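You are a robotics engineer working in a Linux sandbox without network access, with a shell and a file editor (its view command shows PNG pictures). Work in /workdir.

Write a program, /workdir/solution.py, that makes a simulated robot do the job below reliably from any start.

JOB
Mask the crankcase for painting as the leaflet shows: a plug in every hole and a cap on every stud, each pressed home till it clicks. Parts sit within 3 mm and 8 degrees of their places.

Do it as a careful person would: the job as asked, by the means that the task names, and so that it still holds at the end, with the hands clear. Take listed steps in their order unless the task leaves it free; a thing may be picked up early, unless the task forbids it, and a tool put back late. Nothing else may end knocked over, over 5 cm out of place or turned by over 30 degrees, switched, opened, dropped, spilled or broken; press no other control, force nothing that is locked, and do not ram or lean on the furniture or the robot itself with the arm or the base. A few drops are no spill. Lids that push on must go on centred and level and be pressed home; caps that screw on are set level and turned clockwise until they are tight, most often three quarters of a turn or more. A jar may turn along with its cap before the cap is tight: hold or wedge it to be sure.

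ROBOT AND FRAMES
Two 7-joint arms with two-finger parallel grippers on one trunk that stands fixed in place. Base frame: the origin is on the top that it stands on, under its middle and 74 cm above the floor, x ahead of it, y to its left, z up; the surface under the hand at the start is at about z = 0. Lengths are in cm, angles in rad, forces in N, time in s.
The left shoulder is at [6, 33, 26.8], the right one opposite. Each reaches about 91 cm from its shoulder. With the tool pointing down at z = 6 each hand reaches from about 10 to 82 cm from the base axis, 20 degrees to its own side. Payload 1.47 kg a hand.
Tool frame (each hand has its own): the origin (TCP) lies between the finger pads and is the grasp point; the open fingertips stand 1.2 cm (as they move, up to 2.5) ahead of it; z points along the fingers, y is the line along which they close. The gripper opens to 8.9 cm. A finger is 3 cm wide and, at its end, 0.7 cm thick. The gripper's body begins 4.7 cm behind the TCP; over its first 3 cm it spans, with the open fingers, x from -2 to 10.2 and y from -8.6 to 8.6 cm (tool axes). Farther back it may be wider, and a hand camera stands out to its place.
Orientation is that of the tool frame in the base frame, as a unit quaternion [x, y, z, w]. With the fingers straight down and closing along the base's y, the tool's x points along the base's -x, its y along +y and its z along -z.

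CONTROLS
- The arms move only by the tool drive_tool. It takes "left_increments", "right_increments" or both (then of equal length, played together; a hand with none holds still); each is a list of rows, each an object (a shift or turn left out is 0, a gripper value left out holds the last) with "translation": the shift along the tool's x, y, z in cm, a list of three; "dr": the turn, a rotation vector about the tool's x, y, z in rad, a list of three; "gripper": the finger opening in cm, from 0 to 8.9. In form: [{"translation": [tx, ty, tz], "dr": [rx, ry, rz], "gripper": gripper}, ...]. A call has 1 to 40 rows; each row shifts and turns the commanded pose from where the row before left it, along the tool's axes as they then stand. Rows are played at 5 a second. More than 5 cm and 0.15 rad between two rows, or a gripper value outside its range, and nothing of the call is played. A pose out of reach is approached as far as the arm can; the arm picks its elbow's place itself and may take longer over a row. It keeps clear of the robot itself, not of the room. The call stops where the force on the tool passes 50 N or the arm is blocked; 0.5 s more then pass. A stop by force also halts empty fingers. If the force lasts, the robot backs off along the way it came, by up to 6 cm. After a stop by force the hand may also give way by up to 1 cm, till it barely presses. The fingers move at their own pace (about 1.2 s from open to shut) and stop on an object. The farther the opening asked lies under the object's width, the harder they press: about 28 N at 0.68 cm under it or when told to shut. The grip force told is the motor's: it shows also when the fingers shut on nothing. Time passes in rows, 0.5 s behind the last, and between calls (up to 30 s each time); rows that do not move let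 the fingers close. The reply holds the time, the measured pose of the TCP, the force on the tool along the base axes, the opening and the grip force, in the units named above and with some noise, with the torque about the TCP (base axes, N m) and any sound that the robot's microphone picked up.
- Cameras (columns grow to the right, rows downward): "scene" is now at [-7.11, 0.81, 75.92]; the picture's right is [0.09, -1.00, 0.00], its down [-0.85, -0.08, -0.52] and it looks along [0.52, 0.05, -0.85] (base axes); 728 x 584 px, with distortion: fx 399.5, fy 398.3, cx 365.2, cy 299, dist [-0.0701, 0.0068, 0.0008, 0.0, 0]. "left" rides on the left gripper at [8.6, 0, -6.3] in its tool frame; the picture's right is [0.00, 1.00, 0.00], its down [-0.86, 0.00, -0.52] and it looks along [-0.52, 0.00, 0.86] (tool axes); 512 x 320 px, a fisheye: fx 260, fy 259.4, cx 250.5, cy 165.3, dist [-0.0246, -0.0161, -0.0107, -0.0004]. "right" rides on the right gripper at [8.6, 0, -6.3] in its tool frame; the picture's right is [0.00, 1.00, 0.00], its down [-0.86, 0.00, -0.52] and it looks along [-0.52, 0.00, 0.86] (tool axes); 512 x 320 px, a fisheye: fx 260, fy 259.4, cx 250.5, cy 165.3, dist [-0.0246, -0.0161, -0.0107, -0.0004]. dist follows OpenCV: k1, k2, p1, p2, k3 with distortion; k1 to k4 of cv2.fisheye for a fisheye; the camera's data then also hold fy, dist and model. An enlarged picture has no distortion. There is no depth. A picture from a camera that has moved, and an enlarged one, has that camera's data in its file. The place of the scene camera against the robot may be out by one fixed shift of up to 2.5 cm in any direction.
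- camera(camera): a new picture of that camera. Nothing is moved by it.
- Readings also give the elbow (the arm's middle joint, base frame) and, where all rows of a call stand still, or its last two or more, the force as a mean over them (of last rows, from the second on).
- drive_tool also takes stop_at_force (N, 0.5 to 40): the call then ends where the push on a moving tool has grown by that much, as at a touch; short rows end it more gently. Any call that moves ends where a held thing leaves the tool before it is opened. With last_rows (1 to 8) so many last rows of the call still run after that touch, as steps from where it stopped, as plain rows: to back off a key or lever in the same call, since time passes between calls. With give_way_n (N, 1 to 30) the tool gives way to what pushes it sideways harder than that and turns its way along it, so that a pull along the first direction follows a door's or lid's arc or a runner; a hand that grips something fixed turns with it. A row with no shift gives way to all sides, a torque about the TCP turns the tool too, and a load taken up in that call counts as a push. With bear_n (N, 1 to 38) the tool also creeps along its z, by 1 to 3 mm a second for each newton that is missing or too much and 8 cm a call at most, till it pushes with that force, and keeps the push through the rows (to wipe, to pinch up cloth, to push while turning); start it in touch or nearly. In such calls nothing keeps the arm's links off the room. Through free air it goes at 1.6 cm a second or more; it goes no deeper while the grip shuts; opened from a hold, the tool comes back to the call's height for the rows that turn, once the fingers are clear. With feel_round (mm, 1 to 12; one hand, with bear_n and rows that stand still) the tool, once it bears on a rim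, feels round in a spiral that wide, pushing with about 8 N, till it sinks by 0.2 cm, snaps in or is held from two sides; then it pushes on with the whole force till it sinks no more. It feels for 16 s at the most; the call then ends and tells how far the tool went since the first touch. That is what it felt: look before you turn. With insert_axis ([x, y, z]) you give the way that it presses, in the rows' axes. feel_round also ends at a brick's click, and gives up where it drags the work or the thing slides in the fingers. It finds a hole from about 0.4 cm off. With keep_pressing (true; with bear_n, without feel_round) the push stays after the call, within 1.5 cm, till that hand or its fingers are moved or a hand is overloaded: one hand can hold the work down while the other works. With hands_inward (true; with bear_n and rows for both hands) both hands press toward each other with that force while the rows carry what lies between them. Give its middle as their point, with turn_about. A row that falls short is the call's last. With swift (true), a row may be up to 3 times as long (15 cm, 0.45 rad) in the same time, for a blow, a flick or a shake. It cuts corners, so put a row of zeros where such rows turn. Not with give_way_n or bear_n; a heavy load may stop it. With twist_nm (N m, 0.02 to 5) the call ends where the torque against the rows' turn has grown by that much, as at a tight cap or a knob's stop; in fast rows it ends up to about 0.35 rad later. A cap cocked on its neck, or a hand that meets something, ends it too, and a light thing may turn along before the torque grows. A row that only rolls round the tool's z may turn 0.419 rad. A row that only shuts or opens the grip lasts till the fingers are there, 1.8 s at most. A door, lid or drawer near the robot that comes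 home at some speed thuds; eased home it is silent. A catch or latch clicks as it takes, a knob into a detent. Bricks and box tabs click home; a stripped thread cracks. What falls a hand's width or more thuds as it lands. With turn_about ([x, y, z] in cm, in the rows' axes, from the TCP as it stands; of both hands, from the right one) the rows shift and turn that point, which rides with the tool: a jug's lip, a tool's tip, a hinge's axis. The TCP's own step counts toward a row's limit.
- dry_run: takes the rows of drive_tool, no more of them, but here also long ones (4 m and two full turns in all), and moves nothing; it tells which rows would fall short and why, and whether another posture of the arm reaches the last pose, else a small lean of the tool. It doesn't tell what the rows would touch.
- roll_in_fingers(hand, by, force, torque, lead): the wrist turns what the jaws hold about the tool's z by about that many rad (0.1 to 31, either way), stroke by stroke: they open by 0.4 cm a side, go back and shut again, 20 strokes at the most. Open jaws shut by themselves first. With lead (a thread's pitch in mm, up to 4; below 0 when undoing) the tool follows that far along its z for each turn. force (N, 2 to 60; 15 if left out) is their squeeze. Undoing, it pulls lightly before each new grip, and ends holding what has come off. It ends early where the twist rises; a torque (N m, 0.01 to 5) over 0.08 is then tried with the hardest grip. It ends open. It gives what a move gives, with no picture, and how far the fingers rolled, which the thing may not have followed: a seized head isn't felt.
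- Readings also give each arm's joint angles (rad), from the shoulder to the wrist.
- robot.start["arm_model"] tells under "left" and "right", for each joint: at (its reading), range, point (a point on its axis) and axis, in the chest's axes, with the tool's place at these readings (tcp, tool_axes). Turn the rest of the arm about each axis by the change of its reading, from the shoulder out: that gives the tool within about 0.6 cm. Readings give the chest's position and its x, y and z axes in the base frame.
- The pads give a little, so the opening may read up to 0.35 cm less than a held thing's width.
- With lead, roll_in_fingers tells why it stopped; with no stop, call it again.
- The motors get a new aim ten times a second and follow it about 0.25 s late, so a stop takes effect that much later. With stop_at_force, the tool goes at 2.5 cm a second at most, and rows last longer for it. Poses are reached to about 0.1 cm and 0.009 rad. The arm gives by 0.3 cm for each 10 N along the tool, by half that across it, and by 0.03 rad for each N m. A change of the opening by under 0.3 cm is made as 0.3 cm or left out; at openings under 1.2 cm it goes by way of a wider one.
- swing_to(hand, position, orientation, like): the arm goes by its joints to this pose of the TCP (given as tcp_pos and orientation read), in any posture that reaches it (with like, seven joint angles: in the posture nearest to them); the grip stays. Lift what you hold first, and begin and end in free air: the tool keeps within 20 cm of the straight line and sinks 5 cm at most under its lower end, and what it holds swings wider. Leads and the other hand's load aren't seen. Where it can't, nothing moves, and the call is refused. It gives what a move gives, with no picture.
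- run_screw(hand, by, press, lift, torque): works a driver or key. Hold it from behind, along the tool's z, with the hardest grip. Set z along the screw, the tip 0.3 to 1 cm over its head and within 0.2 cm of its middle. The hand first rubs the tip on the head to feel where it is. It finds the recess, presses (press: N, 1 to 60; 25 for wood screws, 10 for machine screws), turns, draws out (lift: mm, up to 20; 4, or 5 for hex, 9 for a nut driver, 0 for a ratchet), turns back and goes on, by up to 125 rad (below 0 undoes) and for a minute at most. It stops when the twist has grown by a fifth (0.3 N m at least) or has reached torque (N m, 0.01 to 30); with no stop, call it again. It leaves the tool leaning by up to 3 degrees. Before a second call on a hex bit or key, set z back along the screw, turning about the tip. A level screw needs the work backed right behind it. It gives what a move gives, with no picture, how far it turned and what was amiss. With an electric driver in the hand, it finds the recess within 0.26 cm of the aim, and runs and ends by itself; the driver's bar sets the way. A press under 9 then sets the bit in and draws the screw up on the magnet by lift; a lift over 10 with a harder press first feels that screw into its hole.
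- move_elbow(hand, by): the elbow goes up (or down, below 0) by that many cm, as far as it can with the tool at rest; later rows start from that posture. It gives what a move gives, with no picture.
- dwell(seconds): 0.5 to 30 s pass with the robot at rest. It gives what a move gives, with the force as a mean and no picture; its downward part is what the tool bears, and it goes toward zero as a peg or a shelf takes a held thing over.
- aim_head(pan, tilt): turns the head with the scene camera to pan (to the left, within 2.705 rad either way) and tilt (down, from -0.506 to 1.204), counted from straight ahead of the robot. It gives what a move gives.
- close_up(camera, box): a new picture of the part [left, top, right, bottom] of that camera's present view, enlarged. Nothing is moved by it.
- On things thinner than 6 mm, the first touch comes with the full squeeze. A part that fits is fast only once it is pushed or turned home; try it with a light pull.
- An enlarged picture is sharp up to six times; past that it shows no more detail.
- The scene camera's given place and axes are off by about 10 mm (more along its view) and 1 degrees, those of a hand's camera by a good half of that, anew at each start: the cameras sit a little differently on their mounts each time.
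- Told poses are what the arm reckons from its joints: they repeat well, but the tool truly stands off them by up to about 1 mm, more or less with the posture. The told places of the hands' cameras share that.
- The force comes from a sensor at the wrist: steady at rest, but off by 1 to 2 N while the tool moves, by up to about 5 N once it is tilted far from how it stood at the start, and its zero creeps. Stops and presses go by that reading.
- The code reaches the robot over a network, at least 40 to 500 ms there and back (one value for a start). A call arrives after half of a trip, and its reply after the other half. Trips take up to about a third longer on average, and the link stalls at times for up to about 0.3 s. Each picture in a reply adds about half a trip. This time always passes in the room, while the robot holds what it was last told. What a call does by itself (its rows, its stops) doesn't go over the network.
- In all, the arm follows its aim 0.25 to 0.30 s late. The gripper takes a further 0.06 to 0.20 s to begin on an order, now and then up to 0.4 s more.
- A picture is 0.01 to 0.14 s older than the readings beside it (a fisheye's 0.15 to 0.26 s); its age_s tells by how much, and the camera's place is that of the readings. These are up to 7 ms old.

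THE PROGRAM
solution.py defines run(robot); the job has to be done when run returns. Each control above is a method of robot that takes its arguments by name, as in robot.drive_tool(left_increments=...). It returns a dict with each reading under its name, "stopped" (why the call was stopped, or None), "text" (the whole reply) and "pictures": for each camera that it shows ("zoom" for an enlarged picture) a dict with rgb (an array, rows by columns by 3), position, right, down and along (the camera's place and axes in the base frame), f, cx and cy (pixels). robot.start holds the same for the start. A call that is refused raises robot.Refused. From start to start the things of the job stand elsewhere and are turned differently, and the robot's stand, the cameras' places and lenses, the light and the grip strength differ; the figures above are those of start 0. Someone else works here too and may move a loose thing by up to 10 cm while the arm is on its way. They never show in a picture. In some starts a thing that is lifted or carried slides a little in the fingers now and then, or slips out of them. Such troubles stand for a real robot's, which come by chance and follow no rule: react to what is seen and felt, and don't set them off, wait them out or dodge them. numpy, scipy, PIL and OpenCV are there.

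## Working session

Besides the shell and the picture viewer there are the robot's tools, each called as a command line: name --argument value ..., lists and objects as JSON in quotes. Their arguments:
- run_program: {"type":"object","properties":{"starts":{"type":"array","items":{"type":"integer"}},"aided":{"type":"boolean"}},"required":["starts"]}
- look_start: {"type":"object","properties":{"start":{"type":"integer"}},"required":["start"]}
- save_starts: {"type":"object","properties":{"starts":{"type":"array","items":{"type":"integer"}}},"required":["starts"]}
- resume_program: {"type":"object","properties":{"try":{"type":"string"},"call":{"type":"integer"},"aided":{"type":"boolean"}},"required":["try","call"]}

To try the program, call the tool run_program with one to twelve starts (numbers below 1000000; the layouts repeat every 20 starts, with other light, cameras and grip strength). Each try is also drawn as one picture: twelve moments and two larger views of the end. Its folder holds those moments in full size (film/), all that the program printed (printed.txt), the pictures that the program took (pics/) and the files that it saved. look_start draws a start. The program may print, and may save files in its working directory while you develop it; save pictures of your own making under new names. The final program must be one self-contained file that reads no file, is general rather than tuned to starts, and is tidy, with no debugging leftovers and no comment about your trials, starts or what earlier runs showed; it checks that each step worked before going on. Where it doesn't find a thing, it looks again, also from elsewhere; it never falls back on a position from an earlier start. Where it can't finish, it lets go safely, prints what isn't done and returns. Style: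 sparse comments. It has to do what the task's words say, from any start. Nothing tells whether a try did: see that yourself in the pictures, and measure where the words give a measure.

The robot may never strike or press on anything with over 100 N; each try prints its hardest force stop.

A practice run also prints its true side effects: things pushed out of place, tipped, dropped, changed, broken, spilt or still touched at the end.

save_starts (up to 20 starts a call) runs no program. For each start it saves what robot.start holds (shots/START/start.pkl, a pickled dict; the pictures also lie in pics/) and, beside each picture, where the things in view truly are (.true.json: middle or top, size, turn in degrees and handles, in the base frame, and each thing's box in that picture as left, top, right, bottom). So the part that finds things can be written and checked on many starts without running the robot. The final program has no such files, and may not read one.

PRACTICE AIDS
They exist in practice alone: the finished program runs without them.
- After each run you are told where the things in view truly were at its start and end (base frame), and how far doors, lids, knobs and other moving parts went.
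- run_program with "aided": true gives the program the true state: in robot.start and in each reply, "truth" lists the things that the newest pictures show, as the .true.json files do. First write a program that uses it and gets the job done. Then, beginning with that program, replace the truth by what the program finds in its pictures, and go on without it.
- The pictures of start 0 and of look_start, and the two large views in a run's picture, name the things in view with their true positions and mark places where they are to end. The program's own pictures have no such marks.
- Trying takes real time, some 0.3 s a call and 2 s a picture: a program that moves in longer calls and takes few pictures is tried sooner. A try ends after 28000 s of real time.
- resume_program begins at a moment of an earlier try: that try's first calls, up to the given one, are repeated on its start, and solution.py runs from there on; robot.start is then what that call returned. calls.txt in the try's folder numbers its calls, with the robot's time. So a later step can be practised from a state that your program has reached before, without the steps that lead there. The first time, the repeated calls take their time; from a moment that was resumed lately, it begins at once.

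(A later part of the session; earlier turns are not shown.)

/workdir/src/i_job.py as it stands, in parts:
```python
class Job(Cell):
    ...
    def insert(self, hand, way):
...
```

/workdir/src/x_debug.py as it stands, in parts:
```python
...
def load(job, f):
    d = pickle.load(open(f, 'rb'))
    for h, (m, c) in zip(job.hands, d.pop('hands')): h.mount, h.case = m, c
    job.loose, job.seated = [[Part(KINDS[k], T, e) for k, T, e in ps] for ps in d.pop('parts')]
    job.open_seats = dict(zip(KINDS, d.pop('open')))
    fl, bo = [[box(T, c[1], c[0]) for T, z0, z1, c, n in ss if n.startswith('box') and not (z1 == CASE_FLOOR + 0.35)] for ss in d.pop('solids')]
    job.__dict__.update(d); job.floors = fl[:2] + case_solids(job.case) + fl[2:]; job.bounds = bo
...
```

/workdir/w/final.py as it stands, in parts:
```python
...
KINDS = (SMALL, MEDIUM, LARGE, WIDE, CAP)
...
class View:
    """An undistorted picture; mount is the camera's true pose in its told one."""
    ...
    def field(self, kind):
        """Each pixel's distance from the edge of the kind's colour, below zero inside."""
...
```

```bash
cd /workdir/runs/015_start0; awk '/==== fill wide/{f=1} f' log.txt | grep -v travel | cut -c1-215 | head -175
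```

```text
[603 491] ==== fill wide plug clock 887.6
[609 495] survey 0.2s st(42.5,-26.1) st(32.6,-32.1) st(50.3,-7.3) st(48.9,5.0) wi(39.7,-34.5)
[617 500] inspect right [ 39.74 -34.54   0.9 ] 1.1s 
      wide plug [ 39.43 -34.52   2.06] tilt 25 az 96 e 0.029 | dtrue [ 0.03 -0.02  0.06] tilt 25
[617 500] plan 0.6s 
      cost 0.92 ang 0 G [0.   0.   1.21] w 1.5/2.7 tool [ 39.55 -35.61   4.42] z [-0.05  0.42 -0.91] q [-0.04 -0.06 -0.25  2.56  0.51  0.89  0.82] 
      cost 0.20 ang 0 G [0.   0.   1.21] w 1.5/2.7 tool [37.5   8.58  7.91] z [ 0.  0. -1.] q [ 1.16  0.3  -0.25  1.98  0.1   0.87  0.85]
[618 501]   drive r 2 {} [ 42.85 -26.72  11.1 ] F [-0.4 -0.4 -0.8] w 2.66 0.0  
[622 504]   single fit wide plug [ 39.33 -34.34   2.06] tilt 25 az 91 e 0.051 | dtrue [-0.07  0.16  0.06] tilt 25 moved [-0.1   0.17  0.  ]
[622 504] fill_one TROUBLE it has been moved
[623 504]   drive r 2 {} [ 39.55 -35.63   8.97] F [ 0.2  0.  -0.4] w 3.29 0.1  
[624 505]   drive r 2 {} [ 39.55 -35.6   10.97] F [-0.3 -0.6 -0.5] w 3.29 0.1  
[625 505]   drive r 2 {} [ 39.64 -35.57  13.4 ] F [-0.7 -0.4 -0.6] w 3.29 0.1  
[625 505] ==== fill wide plug clock 915.5
[630 508] survey 0.2s st(42.5,-26.1) st(50.3,-7.3) st(32.6,-32.1) st(48.9,5.0) wi(39.7,-34.5)
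[637 512] inspect right [ 39.75 -34.54   0.9 ] 1.1s
[637 512] fill_one TROUBLE it is not where it was
[638 513]   drive r 2 {} [ 37.82 -27.07   9.37] F [-0.3 -0.1 -0.8] w 3.89 0.0  
[639 513]   drive r 2 {} [ 37.87 -27.07  11.32] F [-0.5  0.1 -1. ] w 3.89 0.1  
[640 514]   drive r 2 {} [ 37.89 -26.99  13.88] F [-0.2  0.1 -0.6] w 3.89 0.1  
[640 514] ==== fill wide plug clock 933.5
[645 517] survey 0.2s st(42.5,-26.1) st(32.6,-32.1) st(50.3,-7.3) st(48.9,5.0) wi(39.7,-34.6)
[653 522] inspect right [ 39.74 -34.57   0.9 ] 0.8s
[653 522] fill_one TROUBLE it is not where it was
[654 523]   drive r 2 {} [ 42.82 -26.73  11.1 ] F [ 0.   0.1 -0.7] w 4.48 0.0  
[655 523]   drive r 2 {} [ 42.84 -26.74  13.02] F [-0.2  0.1 -0.6] w 4.48 0.1  
[656 524]   drive r 2 {} [ 42.86 -26.74  15.56] F [ 0.   0.1 -1. ] w 4.48 0.0  
[656 524] ==== fill wide plug clock 952.5
[661 527] survey 0.2s st(42.5,-26.1) st(50.3,-7.3) st(32.6,-32.1) st(48.9,5.0) wi(39.8,-34.5)
[671 534] inspect right [ 39.75 -34.53   0.9 ] 1.1s 
      wide plug [ 39.4  -34.54   2.11] tilt 26 az 89 e 0.03 | dtrue [-0.   -0.04  0.11] tilt 25
[671 534] plan 0.7s 
      cost 0.84 ang 22 G [0.91 0.   1.27] w 1.5/2.7 tool [ 39.37 -36.13   4.58] z [-0.01  0.06 -1.  ] q [ 0.12 -0.2  -0.25  2.69  0.01  0.66 -1.67] 
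      cost 0.39 ang 22 G [0.91 0.   1.27] w 1.5/2.7 tool [37.86  8.58  8.22] z [ 0.38  0.   -0.92] q [ 1.25  0.2  -0.25  2.18 -0.51  0.61 -1.74]
[672 535]   drive r 2 {} [ 40.47 -33.82   8.45] F [-0.1 -0.3 -0.5] w 2.66 0.1  
[675 537]   single fit wide plug [ 39.42 -34.53   2.11] tilt 26 az 90 e 0.008 | dtrue [ 0.02 -0.03  0.11] tilt 25 moved [0.02 0.02 0.  ]
[676 537]   drive r 2 {'stop_at_force': 8} [ 39.45 -36.14   6.59] F [-0.2  0.2  0. ] w 2.66 0.1  
[677 538]   drive r 7 {'stop_at_force': 5} [ 39.41 -36.15   4.55] F [-0.1  0.  -0.4] w 2.66 0.1  
[678 539]   drive r 2 {} [ 39.42 -36.15   4.56] F [-0.3 -0.1 -0.6] w 1.44 20.9  
[679 540]   drive r 3 {} [ 39.35 -36.17   8.6 ] F [-0.1  0.3 -1. ] w 1.44 20.9  
[684 546]   single fit wide plug [38.16  8.59  9.18] tilt 11 az 178 e 0.041 | dtrue [ 0.66 -0.01 -0.62] tilt 0 moved [ 0.76  0.01 -0.67]
[684 546] in hand wide plug [38.16  8.59  9.18] tilt 11 az 178 e 0.041 | dtrue [ 0.66 -0.01 -0.62] tilt 0 
       expected wide plug [37.42  8.57  9.84] tilt 1 az 133 e None | dtrue [-0.08 -0.03  0.04] tilt 0 change [-0.44  0.02  0.89]
[685 547]   drive r 3 {'stop_at_force': 8} [37.94  8.58  9.58] F [ 0.1 -0.2 -0.7] w 1.48 22.5  
[686 550]   drive r 16 {'stop_at_force': 6} [37.9   8.61  8.42] F [ 0.1 -0.6  0.7] w 1.48 22.0 stopped in row 16 (right hand): the force on the tool changed by as much as ["stopped in row 16 (right hand): the force 
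[687 551]   drive r 3 {} [37.93  8.64  8.39] F [-0.4 -3.8  8.9] w 1.48 22.1  
[688 552]   drive r 2 {} [37.94  8.65  8.38] F [-0.9 -4.6 10.8] w 1.48 22.8  
[689 553]   drive r 2 {} [37.95  8.65  8.38] F [-1.4 -5.  13.9] w 1.48 21.7  
[690 554]   drive r 1 {} [37.97  8.65  8.36] F [-2.7 -6.6 17.7] w 1.48 22.3  
[691 555]   drive r 1 {} [37.98  8.65  8.34] F [-3.6 -8.2 20.9] w 1.48 22.3  
[692 556]   drive r 2 {} [37.99  8.6   8.15] F [-4.1 -9.8 21.8] w 1.48 22.0  ['heard: snap']
[693 557]   drive r 2 {} [37.99  8.6   8.14] F [ 0.  -0.1 -0.7] w 2.66 0.1  
[694 558]   drive r 2 {} [37.83  8.61  8.91] F [-0.1  0.3 -1.1] w 2.66 0.0  
[695 558]   drive r 2 {} [37.86  8.58 11.42] F [ 0.2  0.  -1.2] w 2.66 0.0  
[695 558] ==== fill stud cap clock 1009.4
[701 562] survey 0.2s st(42.5,-26.1) st(50.3,-7.3) st(32.6,-32.1) st(48.9,5.0)
[710 568] inspect right [ 32.64 -32.12   2.1 ] 0.7s 
      stud cap [ 32.73 -32.22   1.95] tilt 90 az -137 e 0.018 | dtrue [-9.87 -6.02  0.05] tilt 90
[710 569] plan 1.1s 
      cost 2.55 ang 45 G [-1.73  0.    1.43] w 1.5/2.7 tool [ 33.5  -31.52   4.18] z [-0.52 -0.48 -0.71] q [ 1.    0.24 -0.7   2.34 -0.19  1.33  2.76] 
      cost 0.97 ang 45 G [-1.73  0.    1.43] w 1.5/2.7 tool [43.08  4.92  7.09] z [-0.61  0.35 -0.71] q [ 0.71  0.64 -0.25  1.59  0.79  1.5   0.7 ]
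[711 570]   drive r 2 {} [ 39.34 -28.11  10.57] F [-0.2  0.  -0.4] w 2.66 0.0  
[716 573]   single fit stud cap [ 32.68 -32.26   1.95] tilt 90 az -137 e 0.005 | dtrue [-9.92 -6.06  0.05] tilt 90 moved [-0.05 -0.04  0.  ]
[717 574]   drive r 2 {'stop_at_force': 8} [ 33.5  -31.58   6.17] F [-0.5  0.  -0.6] w 2.66 0.0  
[718 575]   drive r 8 {'stop_at_force': 5} [ 33.5  -31.56   4.21] F [-0.2  0.  -0.3] w 2.66 0.1  
[719 576]   drive r 2 {} [ 33.5  -31.56   4.21] F [-0.3 -0.1 -0.3] w 1.29 19.3  
[720 577]   drive r 3 {} [ 33.55 -31.56   8.18] F [-0.5  0.1 -0.7] w 1.29 19.2  
[724 582]   single fit stud cap [40.95  6.11 10.75] tilt 3 az 146 e 0.053 | dtrue [-8.05  1.21  8.85] tilt 89 moved [-0.2   0.12  0.22]
[724 582] in hand stud cap [40.95  6.11 10.75] tilt 3 az 146 e 0.053 | dtrue [-8.05  1.21  8.85] tilt 89 
       expected stud cap [41.14  5.99 10.53] tilt 0 az 59 e None | dtrue [-7.86  1.09  8.63] tilt 89 change [-0.31 -0.01  0.  ]
[725 583]   drive r 2 {'stop_at_force': 8} [43.08  4.84  9.53] F [-0.4  0.  -0.6] w 1.29 18.7  
[726 589]   drive r 27 {'stop_at_force': 6} [43.14  4.91  7.15] F [-0.7  2.1  4.3] w 1.48 25.0  
[727 590]   drive r 3 {} [43.15  4.97  7.06] F [-2.   0.  11.7] w 1.48 24.6  ['heard: snap']
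[728 591]   drive r 2 {} [43.14  4.97  7.06] F [-0.6 -0.1 -0.6] w 2.74 0.0  
[729 592]   drive r 2 {} [43.16  4.87  8.48] F [-0.5 -0.1 -1.1] w 2.74 0.0  
[730 592]   drive r 2 {} [43.15  4.88 10.9 ] F [-0.3  0.3 -0.9] w 2.74 0.1  
[730 592] ==== fill stud cap clock 1066.9
[737 597] survey 0.2s st(42.5,-26.1) st(50.3,-7.3) st(48.9,5.0)
[744 602] inspect right [ 42.5  -26.11   2.1 ] 0.7s 
      stud cap [ 42.6  -26.19   1.95] tilt 90 az 76 e 0.011 | dtrue [0.   0.01 0.05] tilt 90
[744 603] plan 0.8s 
      cost 1.98 ang -53 G [1.5 0.  1.8] w 1.5/2.7 tool [ 42.33 -27.32   4.29] z [ 0.14  0.59 -0.79] q [ 0.12 -0.05 -0.25  2.63  1.02  0.78  0.87] 
      cost 1.23 ang -53 G [1.5 0.  1.8] w 1.5/2.7 tool [33.24  3.77  7.21] z [ 0.21  0.77 -0.61] q [ 0.78  0.29 -0.25  2.71 -0.89 -0.87  0.21]
[745 603]   drive r 2 {} [ 39.16 -18.3   12.24] F [-0.1 -0.1 -0.9] w 2.74 0.1  
[749 606]   single fit stud cap [ 42.61 -26.02   1.95] tilt 90 az 76 e 0.011 | dtrue [0.01 0.18 0.05] tilt 90 moved [0.01 0.16 0.  ]
[750 606]   drive r 2 {'stop_at_force': 8} [ 42.33 -27.14   6.26] F [-0.1 -0.3 -0.3] w 2.74 0.1  
[751 607]   drive r 7 {'stop_at_force': 5} [ 42.3  -27.13   4.32] F [-0.4 -0.5 -0.6] w 2.74 0.1  
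[752 608]   drive r 2 {} [ 42.33 -27.13   4.32] F [-0.3 -0.3 -0.7] w 1.18 28.0  
[753 610]   drive r 3 {} [ 42.32 -27.14   8.29] F [-0.1 -0.2 -0.7] w 1.18 27.6  
[759 618]   single fit stud cap [33.88  6.11 10.55] tilt 4 az 75 e 0.059 | dtrue [-0.02  0.21 -0.15] tilt 0 moved [ 0.04  0.14 -0.03]
[759 618] in hand stud cap [33.88  6.11 10.55] tilt 4 az 75 e 0.059 | dtrue [-0.02  0.21 -0.15] tilt 0 
       expected stud cap [33.9   5.95 10.59] tilt 0 az -124 e None | dtrue [-0.    0.05 -0.11] tilt 0 change [ 0.06 -0.06  0.15]
[760 620]   drive r 2 {'stop_at_force': 8} [33.27  3.75  9.64] F [-0.1 -0.1 -0.8] w 1.18 27.8  
[761 622]   drive r 26 {'stop_at_force': 6} [33.38  3.78  8.92] F [ 2.   0.7 -0.1] w 1.18 28.3 stopped in row 11 (right hand): the force on the tool changed by as much as ["stopped in row 11 (right hand): the force 
[762 627]   drive r 4 {'bear_n': 10, 'feel_round': 4} [33.45  3.82  7.04] F [-0.4  0.2  0.2] w 1.48 27.8 stopped in row 4 (right hand): it sank and bears again, or is held from two ['the right tool went since the fi
[763 628]   drive r 2 {} [33.45  3.82  7.04] F [-0.3 -0.3 -0.6] w 2.66 0.0  
[764 629]   drive r 2 {} [33.38  3.82  9.05] F [-0.4  0.  -0.6] w 2.66 0.2  
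[765 629]   drive r 2 {} [33.44  3.76 11.53] F [-0.5 -0.4 -0.9] w 2.66 0.0  
[765 629] ==== fill stud cap clock 1119.9
[774 634] survey 0.2s st(50.3,-7.3) st(48.9,5.0)
[783 641] inspect right [50.27 -7.3   2.1 ] 0.8s 
      stud cap [50.31 -7.29  1.95] tilt 90 az -26 e 0.02 | dtrue [0.01 0.01 0.05] tilt 89
[783 641] plan 0.0s none
[783 641] plan 0.6s 
      cost 0.34 ang -90 G [1.25 0.   1.96] w 1.5/2.7 tool [50.32 -7.28  3.91] z [-0. -0. -1.] q [ 0.29  0.35  0.25  2.05 -0.13  0.76 -2.07] 
      cost 1.13 ang -90 G [1.25 0.   1.96] w 1.5/2.7 tool [ 47.53 -23.59   3.91] z [-0.  0. -1.] q [-0.03  0.1   0.25  2.39 -0.04  0.66 -1.32]
[784 642]   drive r 2 {} [ 48.38 -14.91  10.61] F [-0.6  0.1 -0.3] w 2.66 0.1  
[787 644]   single fit stud cap [50.36 -7.3   1.95] tilt 90 az -26 e 0.003 | dtrue [0.06 0.   0.05] tilt 89 moved [ 0.05 -0.01  0.  ]
[788 645]   drive r 2 {'stop_at_force': 8} [50.37 -7.32  5.95] F [-0.5  0.4 -0.7] w 2.66 0.1  
[789 646]   drive r 7 {'stop_at_force': 5} [50.33 -7.36  3.9 ] F [-0.7  0.  -0.6] w 2.66 0.2  
[790 646]   drive r 2 {} [50.32 -7.36  3.89] F [-0.7 -0.1 -0.8] w 0.55 0.1  
[790 646] fill_one TROUBLE the fingers did not get it
[791 647]   drive r 2 {} [50.32 -7.36  3.89] F [-0.6 -0.1 -0.7] w 1.15 0.0  
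[792 647]   drive r 2 {} [50.36 -7.29  5.88] F [-0.4 -0.2 -0.5] w 1.15 0.1  
[793 648]   drive r 2 {} [50.37 -7.29  8.41] F [-0.4  0.1 -0.8] w 1.15 0.0  
[793 648] ==== fill stud cap clock 1156.7
[799 652] survey 0.2s st(43.2,-13.6) st(48.9,5.0)
[807 657] inspect right [ 43.17 -13.63   2.1 ] 0.7s 
      stud cap [ 43.26 -13.65   1.95] tilt 90 az -162 e 0.017 | dtrue [0.06 0.05 0.05] tilt 89
[807 657] plan 0.0s none
[807 658] plan 0.7s 
      cost 1.16 ang -90 G [0.85 0.   1.96] w 1.5/2.7 tool [ 43.64 -13.54   3.91] z [-0.  0. -1.] q [ 0.22  0.09  0.25  2.4  -0.03  0.65  0.19] 
      cost 0.99 ang -90 G [0.85 0.   1.96] w 1.5/2.7 tool [ 47.73 -19.44   3.91] z [ 0.  0. -1.] q [ 0.06  0.13  0.25  2.34 -0.05  0.67  1.4 ]
[808 659]   drive r 2 {} [ 45.05 -21.18  10.61] F [-0.6  0.  -0.1] w 2.66 0.1  
[811 661]   single fit stud cap [ 43.26 -13.67   1.95] tilt 90 az -162 e 0.005 | dtrue [0.06 0.03 0.05] tilt 89 moved [-0.   -0.02  0.  ]
[812 661]   drive r 2 {'stop_at_force': 8} [ 43.63 -13.55   5.93] F [-0.3 -0.3 -0.2] w 2.66 0.1  
[813 662]   drive r 7 {'stop_at_force': 5} [ 43.59 -13.63   3.99] F [-0.3 -0.4 -0.3] w 2.66 0.0  
[814 663]   drive r 2 {} [ 43.59 -13.59   3.87] F [-0.3 -0.4 -0.3] w 1.18 27.6  
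[815 665]   drive r 3 {} [ 43.61 -13.62   7.94] F [-0.1 -0.1 -0.5] w 1.18 28.0  
[817 668]   drive r 3 {'stop_at_force': 5} [ 47.69 -19.43   4.94] F [-0.5  0.1 -0.8] w 1.18 27.3  
[818 670]   drive r 12 {'stop_at_force': 3} [ 47.68 -19.47   3.89] F [-0.6 -0.4  0. ] w 1.18 27.3 stopped in row 12 (right hand): the force on the tool changed by as much as ["stopped in row 12 (right hand): the for
[819 671]   drive r 2 {} [ 47.68 -19.47   3.89] F [-0.7 -0.3 -0.2] w 2.74 0.0  
[820 672]   drive r 2 {} [ 47.71 -19.45   5.87] F [-0.6 -0.2 -0.4] w 2.74 0.1  
[821 672]   drive r 2 {} [ 47.7  -19.45   8.33] F [-0.8 -0.5 -0.7] w 2.74 0.0  
[827 677] inspect right [ 47.52 -19.17   1.97] 0.7s 
      stud cap [ 47.47 -19.15   1.95] tilt 90 az -60 e 0.024 | dtrue [-0.03 -0.05  0.05] tilt 90
[827 677] plan 0.1s none
[827 678] plan 1.1s 
      cost 0.39 ang 90 G [-1.25  0.    1.96] w 1.5/2.7 tool [ 47.49 -19.14   3.91] z [-0.01 -0.   -1.  ] q [ 0.07  0.14  0.25  2.34 -0.06  0.68  1.41] 
      cost 0.95 ang 90 G [-1.25  0.    1.96] w 1.5/2.7 tool [ 47.53 -23.59   3.91] z [ 0.  0. -1.] q [-0.03  0.1   0.25  2.39 -0.04  0.66  1.82]
[828 679]   drive r 2 {} [ 39.68 -16.1   12.11] F [-0.6 -0.2 -0.5] w 2.74 0.1  
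[831 681]   single fit stud cap [ 47.45 -19.11   1.95] tilt 90 az -60 e 0.003 | dtrue [-0.05 -0.01  0.05] tilt 90 moved [-0.02  0.03  0.  ]
[832 682]   drive r 2 {'stop_at_force': 8} [ 47.44 -19.11   5.9 ] F [-0.4  0.4 -0.4] w 2.74 0.0  
[833 682]   drive r 8 {'stop_at_force': 5} [ 47.45 -19.09   3.88] F [-0.2  0.1 -0.4] w 2.74 0.1  
[834 684]   drive r 2 {} [ 47.45 -19.09   3.9 ] F [-0.4  0.  -0.2] w 1.18 27.9  
[835 685]   drive r 3 {} [ 47.49 -19.08   7.87] F [-0.5 -0.1 -1. ] w 1.18 28.3  
[837 688]   drive r 3 {'stop_at_force': 5} [ 47.48 -23.57   4.9 ] F [-0.2  0.2 -0.3] w 1.18 27.7  
[838 691]   drive r 12 {'stop_at_force': 3} [ 47.54 -23.61   3.94] F [-0.1 -0.1 -0.2] w 1.29 19.5 stopped in row 12 (right hand): the force on the tool changed by as much as ["stopped in row 12 (right hand): the for
[839 692]   drive r 2 {} [ 47.54 -23.61   3.93] F [-0.3  0.  -0.6] w 2.66 0.0  
[840 693]   drive r 2 {} [ 47.46 -23.63   5.92] F [ 0.   0.2 -0.7] w 2.66 0.1  
[841 694]   drive r 2 {} [ 47.49 -23.62   8.43] F [-0.3 -0.3 -0.5] w 2.66 0.0  
[847 698] inspect right [ 47.55 -23.63   1.99] 0.7s 
      stud cap [ 46.91 -23.74   1.95] tilt 90 az 90 e 0.02 | dtrue [ 0.01 -0.04  0.05] tilt 90
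[847 699] plan 0.7s 
      cost 1.73 ang -53 G [1.5 0.  1.8] w 1.5/2.7 tool [ 46.92 -24.9    4.29] z [-0.01  0.61 -0.79] q [-0.33  0.15  0.25  2.38  0.84  0.88  0.86] 
      cost 1.41 ang -53 G [1.5 0.  1.8] w 1.5/2.3 tool [42.8   9.48  7.21] z [-0.56  0.56 -0.61] q [ 0.34  0.63  0.25  1.7   0.8   1.22 -2.23]
[848 699]   drive r 2 {} [ 48.31 -24.33   9.56] F [-0.1  0.  -0.4] w 2.66 0.1  
[851 701]   single fit stud cap [ 46.92 -23.66   1.95] tilt 90 az 90 e 0.008 | dtrue [0.02 0.04 0.05] tilt 90 moved [0.02 0.08 0.  ]
[852 702]   drive r 2 {'stop_at_force': 8} [ 46.98 -24.78   6.29] F [-0.2 -0.2 -0.1] w 2.66 0.1  
[853 703]   drive r 7 {'stop_at_force': 5} [ 46.94 -24.83   4.23] F [-0.3  0.  -0.4] w 2.66 0.0  
[854 704]   drive r 2 {} [ 46.94 -24.82   4.25] F [-0.4 -0.4 -0.5] w 1.18 28.2  
[855 705]   drive r 3 {} [ 46.95 -24.78   8.26] F [ 0.  -0.3 -0.7] w 1.26 18.9  
[860 712]   single fit stud cap [41.03 11.29  9.31] tilt 6 az -47 e 0.022 | dtrue [-0.17  0.19 -1.29] tilt 179 moved [-0.14  0.14 -1.19]
[860 712] in hand stud cap [41.03 11.29  9.31] tilt 6 az -47 e 0.022 | dtrue [-0.17  0.19 -1.29] tilt 179 
       expected stud cap [41.21 11.1  10.52] tilt 0 az -85 e None | dtrue [ 0.01 -0.   -0.08] tilt 179 change [-0.8   0.02  0.94]
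[861 713]   drive r 2 {'stop_at_force': 8} [42.83  9.56  9.62] F [-0.2 -0.2 -0.4] w 1.26 19.1  
[862 715]   drive r 26 {'stop_at_force': 6} [42.84  9.55  9.16] F [-0.3  0.1  0.7] w 1.44 28.0 stopped in row 9 (right hand): the force on the tool changed by as much as  ["stopped in row 9 (right hand): the force o
[863 736]   drive r 4 {'bear_n': 10, 'feel_round': 4} [42.83  9.62  9.13] F [-4.6  1.8  7.4] w 1.44 27.5  ['the right tool went since the first touch: [-0.04, 0.07, -0.02]']
[863 736] fill_one TROUBLE it does not find its seat
[864 737]   drive r 2 {} [42.87  9.6   9.14] F [ 0.  -0.1 -0.7] w 2.07 0.0  
[865 737]   drive r 2 {} [43.16  9.18 10.76] F [-0.5  0.1 -0.8] w 2.07 0.2  
[866 738]   drive r 2 {} [43.13  9.28 13.24] F [-0.3 -0.2 -0.3] w 2.07 0.3  
[866 738] ==== fill stud cap clock 1284.1
[873 742] survey 0.2s st(48.9,5.0) st(43.9,11.8)
[882 748] inspect right [48.93  4.99  2.1 ] 1.0s 
```

```bash
cd /workdir/w; cat > show.py <<'E'
import sys,glob,json,numpy as np,cv2
sys.path.insert(0,'/workdir/w')
def files(run):
    d=glob.glob(f'/workdir/runs/{run}*')[0]
    calls=[int(l.split()[0]) for l in open(d+'/calls.txt') if 'close_up' in l]
    fs=sorted(glob.glob(d+'/pics/*zoom.png'),key=lambda f:int(f.split('/')[-1].split('_')[0]))
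    return dict(zip(calls[-len(fs):],fs))
def pic(f):
    d=json.load(open(f[:-4]+'.json')); d['rgb']=cv2.imread(f)[...,::-1].copy(); return d
def sheet(ims,cols,size,out='/workdir/w/m.png'):
    ims=[cv2.resize(i,(size,size),interpolation=cv2.INTER_AREA) for i in ims]
    while len(ims)%cols: ims.append(ims[0]*0)
    cv2.imwrite(out,np.vstack([np.hstack(ims[i:i+cols]) for i in range(0,len(ims),cols)]))
if __name__=='__main__':
    run,cols,size,kind=sys.argv[1],int(sys.argv[2]),int(sys.argv[3]),int(sys.argv[4]); F=files(run); ims=[]
    for a in sys.argv[5:]:
        back=a.count('-'); c=int(a.strip('-')); c=[k for k in F if k<=c][-1-back]
        im=cv2.imread(F[c])
        if kind>=0:
            from final import View,KINDS
            f=View(pic(F[c]),np.eye(4)).field(KINDS[kind]); im[np.abs(f)<.7]=(255,255,0)
        cv2.putText(im,str(c),(5,28),0,1,(255,0,255),2); ims.append(im)
    sheet(ims,cols,size)
E
python3 show.py 015_start0 4 380 4 807- 807 811 724 827- 827 831 759 847- 847 851 860; cp m.png m2.png;  python3 show.py 015_start0 4 380 3 617- 617 622 637- 637 671 675 684
```

```text
(no output)
```

View /workdir/w/m2.png

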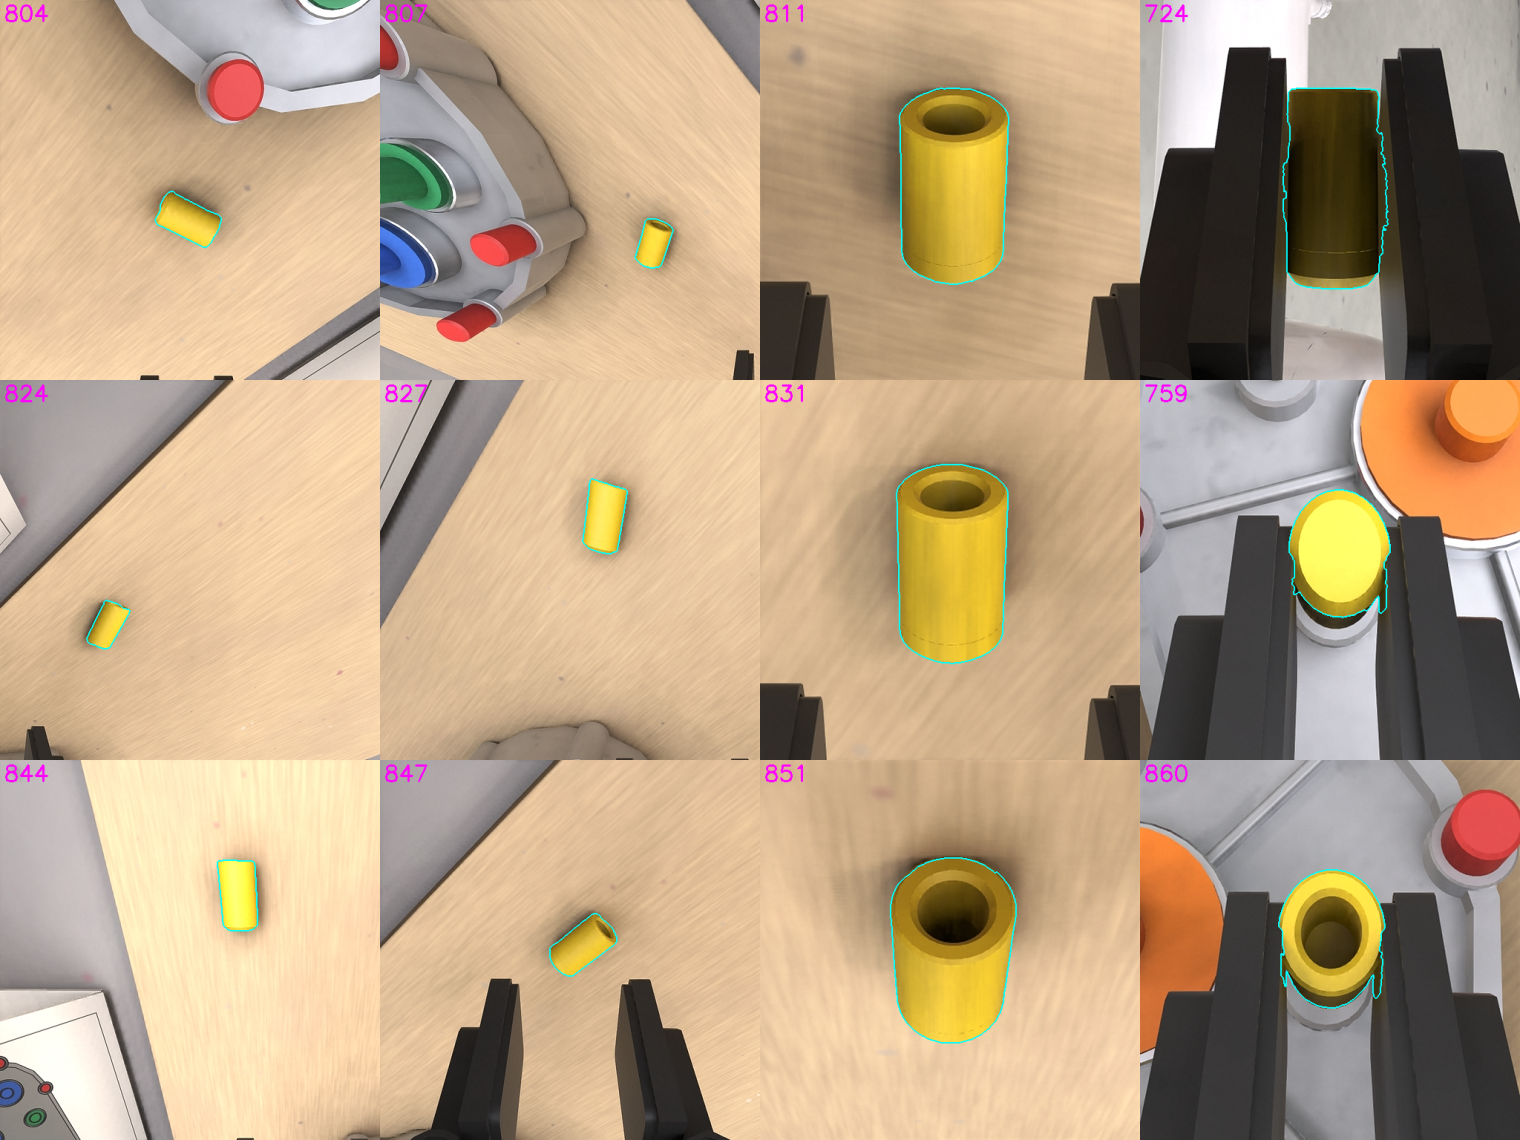

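View /workdir/w/m.png

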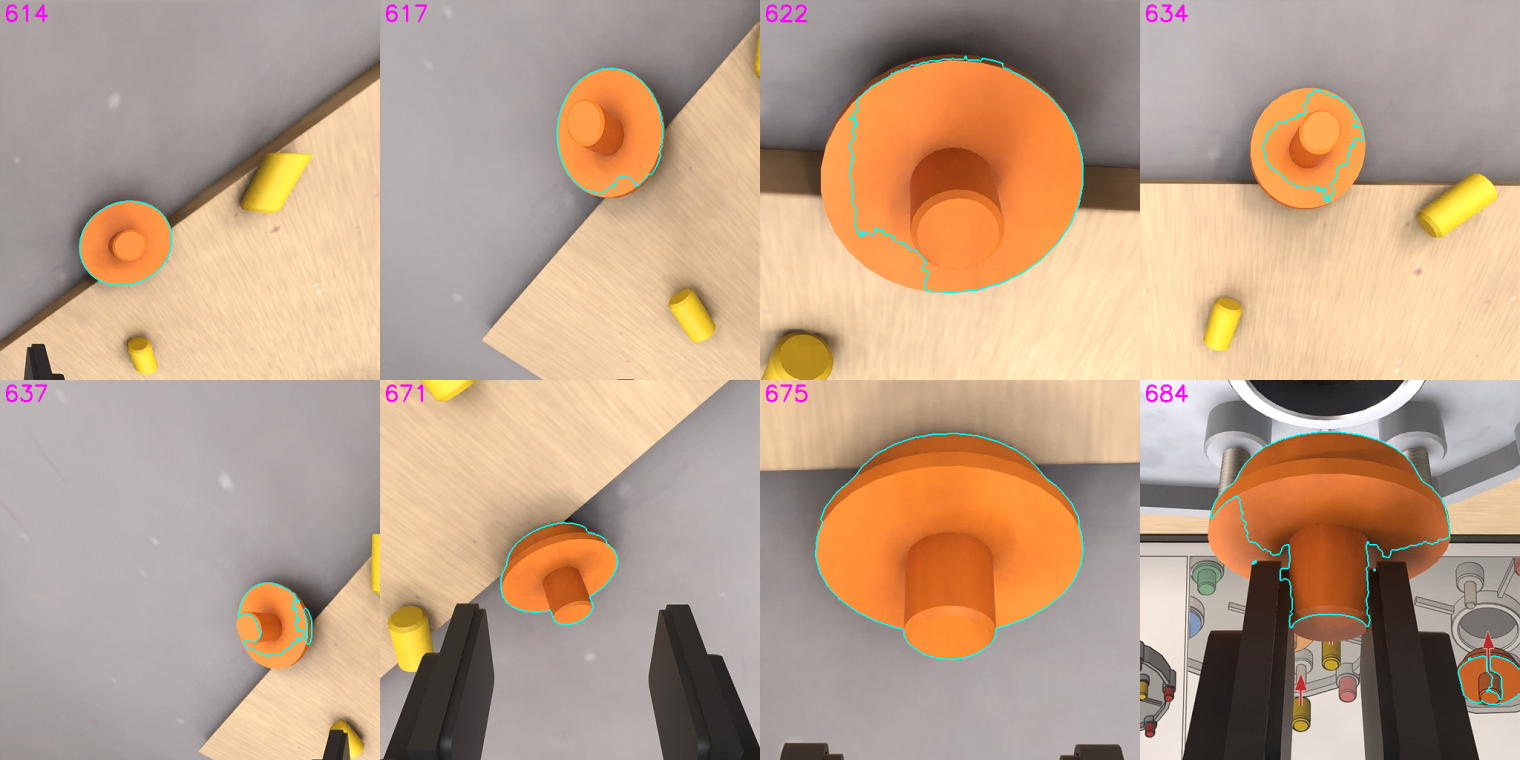

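```bash
cd /workdir/runs/015_start6; grep -h "expected" log.txt ../015_start0/log.txt | sed 's/.*dtrue//' | cut -c1-32 | paste - - - -; grep -B9 "met something" log.txt | grep -v travel | cut -c1-200;  awk '/==== fill medium/{f++} f==2' log.txt | grep -v "travel\|drive" | cut -c1-215; grep -c feel_round log.txt; sed -n 100,104p calls.txt; ls pics | sed -n 200,215p | xargs
```

```text
 [ 0.02 -0.03  0.16] tilt 0 chan	 [-0.01 -0.03  0.02] tilt 1 chan	 [-0.05  0.08  0.04] tilt 1 chan	 [ 0.01 -0.   -0.07] tilt 1 chan
 [-0.05 -0.07 -0.16] tilt 0 chan	 [ 0.04 -0.06 -0.06] tilt 0 chan	 [ 0.03 -0.05 -0.12] tilt 1 chan	 [ 0.03 -0.05 -0.03] tilt 0 chan
 [ 0.01 -0.12  0.  ] tilt 1 chan	 [ 0.03  0.02 -0.09] tilt 1 chan	 [-0.05  0.   -0.07] tilt 0 chan	 [-0.01 -0.01 -0.04] tilt 0 chan
 [0.   0.07 0.03] tilt 1 change 	 [ 0.02  0.16 -0.05] tilt 1 chan	 [0.03 0.08 0.06] tilt 1 change 	 [0.1  0.11 0.08] tilt 1 change 
 [ 0.03  0.08 -0.09] tilt 1 chan	 [0.08 0.05 0.04] tilt 1 change 	 [ 0.11  0.11 -0.06] tilt 0 chan	 [ 0.01  0.11 -0.01] tilt 0 chan
 [0.   0.04 0.05] tilt 1 change 	 [-0.08 -0.03  0.04] tilt 0 chan	 [-7.86  1.09  8.63] tilt 89 cha	 [-0.    0.05 -0.11] tilt 0 chan
 [ 0.01 -0.   -0.08] tilt 179 ch	 [ 0.   -0.03 -0.01] tilt 1 chan	 [ 0.01 -0.01  0.16] tilt 180 ch	 [-0.04  0.05  0.18] tilt 180 ch
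 [-0.06  0.06  0.2 ] tilt 180 ch			
[342 299] plan 0.0s none
[342 300] plan 1.1s 
      cost 5.53 ang 0 G [1.2  1.25 2.2 ] w 2.5/3.0 tool [41.58 26.53  4.34] z [-0.13  0.23 -0.96] q [ 0.02  0.02  0.25  2.44 -0.24  0.89 -0.59] 
      cost 2.34 ang 0 G [1.2  1.25 2.2 ] w 2.5/3.7 tool [24.66 -1.2   4.33] z [-0.22  0.13 -0.97] q [0.76 0.13 0.25 2.3  0.11 0.95 0.42]
[343 301]   drive l 2 {} [44.79 33.88 12.45] F [ 0.2  0.  -0.2] w 3.0 0.2  
[347 303]   single fit small plug [41.81 26.1   1.9 ] tilt 90 az 29 e 0.014 | dtrue [ 0.01 -0.1   0.  ] tilt 90 moved [-0.05  0.07  0.  ]
[348 304]   drive l 2 {'stop_at_force': 8} [41.52 26.6   6.37] F [ 0.1 -0.1 -0.1] w 3.0 0.1  
[349 305]   drive l 8 {'stop_at_force': 5} [41.55 26.67  4.73] F [ 0.1  0.9 -0.3] w 3.0 0.1 stopped in row 6 (left hand): the force on the tool changed by as much as w ["stopped in row 6 (left hand): 
[349 305] fill_one TROUBLE the fingers met something
--
[561 477] plan 0.0s none
[561 479] plan 1.8s 
      cost 5.17 ang 0 G [1.2  1.25 2.  ] w 2.5/3.3 tool [41.49 26.61  4.14] z [-0.13  0.23 -0.96] q [ 0.02  0.02  0.25  2.45 -0.25  0.88 -0.59] 
      cost 2.34 ang 0 G [1.2  1.25 2.  ] w 2.5/3.7 tool [24.62 -1.17  4.14] z [-0.22  0.13 -0.97] q [0.76 0.13 0.25 2.3  0.11 0.94 0.42]
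[562 480]   drive l 2 {} [41.52 24.99  9.84] F [ 0.3 -0.2 -0.2] w 3.33 0.0  
[565 481]   single fit small plug [41.8  26.12  1.9 ] tilt 90 az 29 e 0.015 | dtrue [-0.   -0.08  0.  ] tilt 90 moved [-0.01  0.05  0.  ]
[566 482]   drive l 2 {'stop_at_force': 8} [41.51 26.71  6.2 ] F [-0.1 -0.1 -0.3] w 3.33 0.1  
[567 483]   drive l 7 {'stop_at_force': 5} [41.49 26.76  4.39] F [ 0.4  0.8 -0.4] w 3.33 0.0 stopped in row 7 (left hand): the force on the tool changed by as much as w ["stopped in row 7 (left hand):
[567 483] fill_one TROUBLE the fingers met something
[691 596] ==== fill medium plug clock 1137.0
[697 600] survey 0.2s st(48.8,-26.1) st(48.5,-19.6) st(49.2,-11.2) st(35.9,-41.0) me(31.9,36.3) la(40.8,-35.3) la(35.5,-20.8) wi(42.2,-42.8)
[706 607] inspect left [31.93 36.31  0.9 ] 0.6s 
      medium plug [31.7  36.18  1.09] tilt 107 az -89 e 0.023 | dtrue [ 0.   -0.12 -0.01] tilt 106
[706 607] plan 0.0s none
[706 608] plan 1.0s 
      cost 2.96 ang 105 G [0.48 0.   2.45] w 1.5/2.3 tool [32.34 38.05  3.04] z [-0.26 -0.02 -0.97] q [-0.41 -0.18  0.25  2.69  0.03  0.89 -1.82] 
      cost 6.61 ang 105 G [0.48 0.   2.45] w 1.5/2.7 tool [24.23  5.87  4.33] z [ 0.01  0.03 -1.  ] q [ 0.75 -0.22  0.25  2.72  0.05  0.65  2.01]
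[710 611]   single fit medium plug [31.7  36.25  1.09] tilt 107 az -89 e 0.006 | dtrue [ 0.   -0.05 -0.01] tilt 106 moved [0.   0.08 0.  ]
[732 633] inspect right [25.2   7.54  2.28] 1.0s 
      medium plug [25.32  7.44  2.29] tilt 107 az 58 e 0.01 | dtrue [ 0.02 -0.06 -0.01] tilt 106
[732 633] plan 0.0s none
[732 634] plan 1.3s 
      cost 1.41 ang 105 G [0.48 0.   2.15] w 1.5/2.7 tool [24.35  5.83  4.03] z [ 0.01  0.03 -1.  ] q [ 0.88  0.09  0.25  2.41 -0.03  0.62  0.13] 
      cost 6.43 ang 105 G [0.48 0.   2.15] w 1.5/2.7 tool [24.23 -3.12  4.03] z [ 0.01  0.03 -1.  ] q [ 0.78 -0.16  0.25  2.68  0.07  0.58 -0.08]
[736 637]   single fit medium plug [25.28  7.44  2.29] tilt 107 az 59 e 0.009 | dtrue [-0.02 -0.06 -0.01] tilt 106 moved [-0.04  0.01  0.  ]
[752 652] inspect right [25.17 -1.51  2.27] 0.8s 
      medium plug [25.28 -1.5   2.29] tilt 107 az 60 e 0.019 | dtrue [ 0.08 -0.1  -0.01] tilt 106
[752 652] plan 0.0s none
[752 653] plan 1.1s 
      cost 1.41 ang 105 G [0.48 0.   2.15] w 1.5/2.7 tool [24.35 -3.14  4.03] z [ 0.01  0.03 -1.  ] q [ 0.77 -0.16  0.25  2.68  0.09  0.58 -0.1 ] 
      cost 6.13 ang 105 G [0.48 0.   2.15] w 1.5/2.7 tool [24.23  5.88  4.03] z [ 0.01  0.03 -1.  ] q [ 0.88  0.09  0.25  2.41 -0.04  0.62  0.12]
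[757 657]   single fit medium plug [25.27 -1.5   2.29] tilt 107 az 60 e 0.008 | dtrue [ 0.07 -0.1  -0.01] tilt 106 moved [-0.01 -0.    0.  ]
[773 672] inspect right [25.24  7.57  2.31] 1.0s 
      medium plug [25.29  7.56  2.29] tilt 107 az 59 e 0.011 | dtrue [-0.01 -0.04 -0.01] tilt 106
[773 672] plan 0.0s none
[773 673] plan 1.0s 
      cost 1.21 ang 105 G [0.48 0.   2.15] w 1.5/2.7 tool [24.34  5.93  4.03] z [ 0.01  0.03 -1.  ] q [ 0.88  0.09  0.25  2.4  -0.03  0.62  0.11] 
      cost 6.43 ang 105 G [0.48 0.   2.15] w 1.5/2.7 tool [24.23 -3.12  4.03] z [ 0.01  0.03 -1.  ] q [ 0.78 -0.16  0.25  2.68  0.07  0.58 -0.08]
[777 677]   single fit medium plug [25.26  7.55  2.29] tilt 107 az 59 e 0.011 | dtrue [-0.04 -0.05 -0.01] tilt 106 moved [-0.03 -0.01  0.  ]
[787 687] fill_one TROUBLE it does not lie as it should
1
100 154.0 s drive_tool
101 155.6 s swing_to
102 156.9 s dwell
103 157.2 s close_up
104 159.2 s swing_to
1428_zoom.png 1429_zoom.json 1429_zoom.png 1433_zoom.json 1433_zoom.png 1436_zoom.json 1436_zoom.png 1441_zoom.json 1441_zoom.png 1455_zoom.json 1455_zoom.png 1458_zoom.json 1458_zoom.png 1462_zoom.json 1462_zoom.png 1475_zoom.json
```

```bash
cd /workdir/runs/015_start6; grep "set up" log.txt; awk -F'[][ ]' '$2>=568 && $2<=600' log.txt | grep -v travel | cut -c1-200 | head -30; grep -A3 '^\[58[0-9].*inspect' log.txt | cut -c1-200; cd ../../w; python3 show.py 015_start6 3 420 0 342- 342 347 565 590- 590
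```

```text
[73 55] set up [36.38 -1.99] [16.2 36. ] [0.87 0.89 1.48] [39.13 20.45  0.  ] 7.2s
[568 485]   drive l 2 {} [41.51 26.81  4.39] F [ 0.8  3.5 -0.2] w 3.89 0.0  
[569 485]   drive l 2 {} [41.56 26.66  6.46] F [ 0.  -0.1 -0.2] w 3.93 0.0  
[570 486]   drive l 2 {} [41.51 26.67  8.91] F [-0.2  0.  -0.3] w 3.93 0.1  
[570 486] ==== fill small plug clock 937.7
[576 489] survey 0.2s st(48.8,-26.1) st(48.5,-19.6) st(49.2,-11.3) st(35.9,-41.0) me(31.9,36.3) la(40.8,-35.3) la(35.4,-20.8) sm(41.6,25.9) me(35.5,28.6) wi(42.2,-42.8)
[583 493] inspect left [41.63 25.92  2.1 ] 1.0s 
[583 493] plan 0.0s none
[583 494] plan 1.0s 
[584 495]   drive l 2 {} [42.38 26.55  9.82] F [ 0.2 -0.3  0. ] w 3.0 0.0  
[587 497]   single fit small plug [41.81 26.09  1.9 ] tilt 90 az 29 e 0.013 | dtrue [ 0.01 -0.11  0.  ] tilt 90 moved [-0.01  0.05  0.  ]
[588 498]   drive l 2 {'stop_at_force': 8} [41.54 26.54  6.32] F [ 0.3 -0.2 -0.4] w 3.0 0.1  
[589 500]   drive l 8 {'stop_at_force': 5} [41.55 26.66  4.44] F [-0.4  1.9  1.9] w 3.0 0.1  
[590 501]   drive l 2 {} [41.54 26.65  4.37] F [-0.2 -0.1 -0.3] w 2.41 26.1  
[591 501]   drive l 3 {} [41.58 26.57  8.45] F [ 0.2 -0.1 -0.2] w 2.41 26.6  
[595 506]   drive l 3 {'stop_at_force': 5} [24.66 -1.17  5.34] F [ 0.1 -0.1 -0.2] w 2.41 26.3  
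[596 507]   drive l 12 {'stop_at_force': 3} [24.63 -1.19  4.36] F [ 0.1 -0.1 -0.1] w 2.41 26.4 stopped in row 12 (left hand): the force on the tool changed by as much as  ["stopped in row 12 (left han
[597 508]   drive l 2 {} [24.63 -1.19  4.36] F [-0.1 -0.2  0. ] w 3.73 0.1  
[598 509]   drive l 2 {} [24.64 -1.15  6.32] F [ 0.2  0.  -0.2] w 3.73 0.2  
[599 509]   drive l 2 {} [24.65 -1.15  8.87] F [ 0.1 -0.3 -0.1] w 3.73 0.1  
[583 493] inspect left [41.63 25.92  2.1 ] 1.0s 
      small plug [41.82 26.04  1.9 ] tilt 90 az 30 e 0.015 | dtrue [ 0.02 -0.16  0.  ] tilt 90
[583 493] plan 0.0s none
[583 494] plan 1.0s 
```

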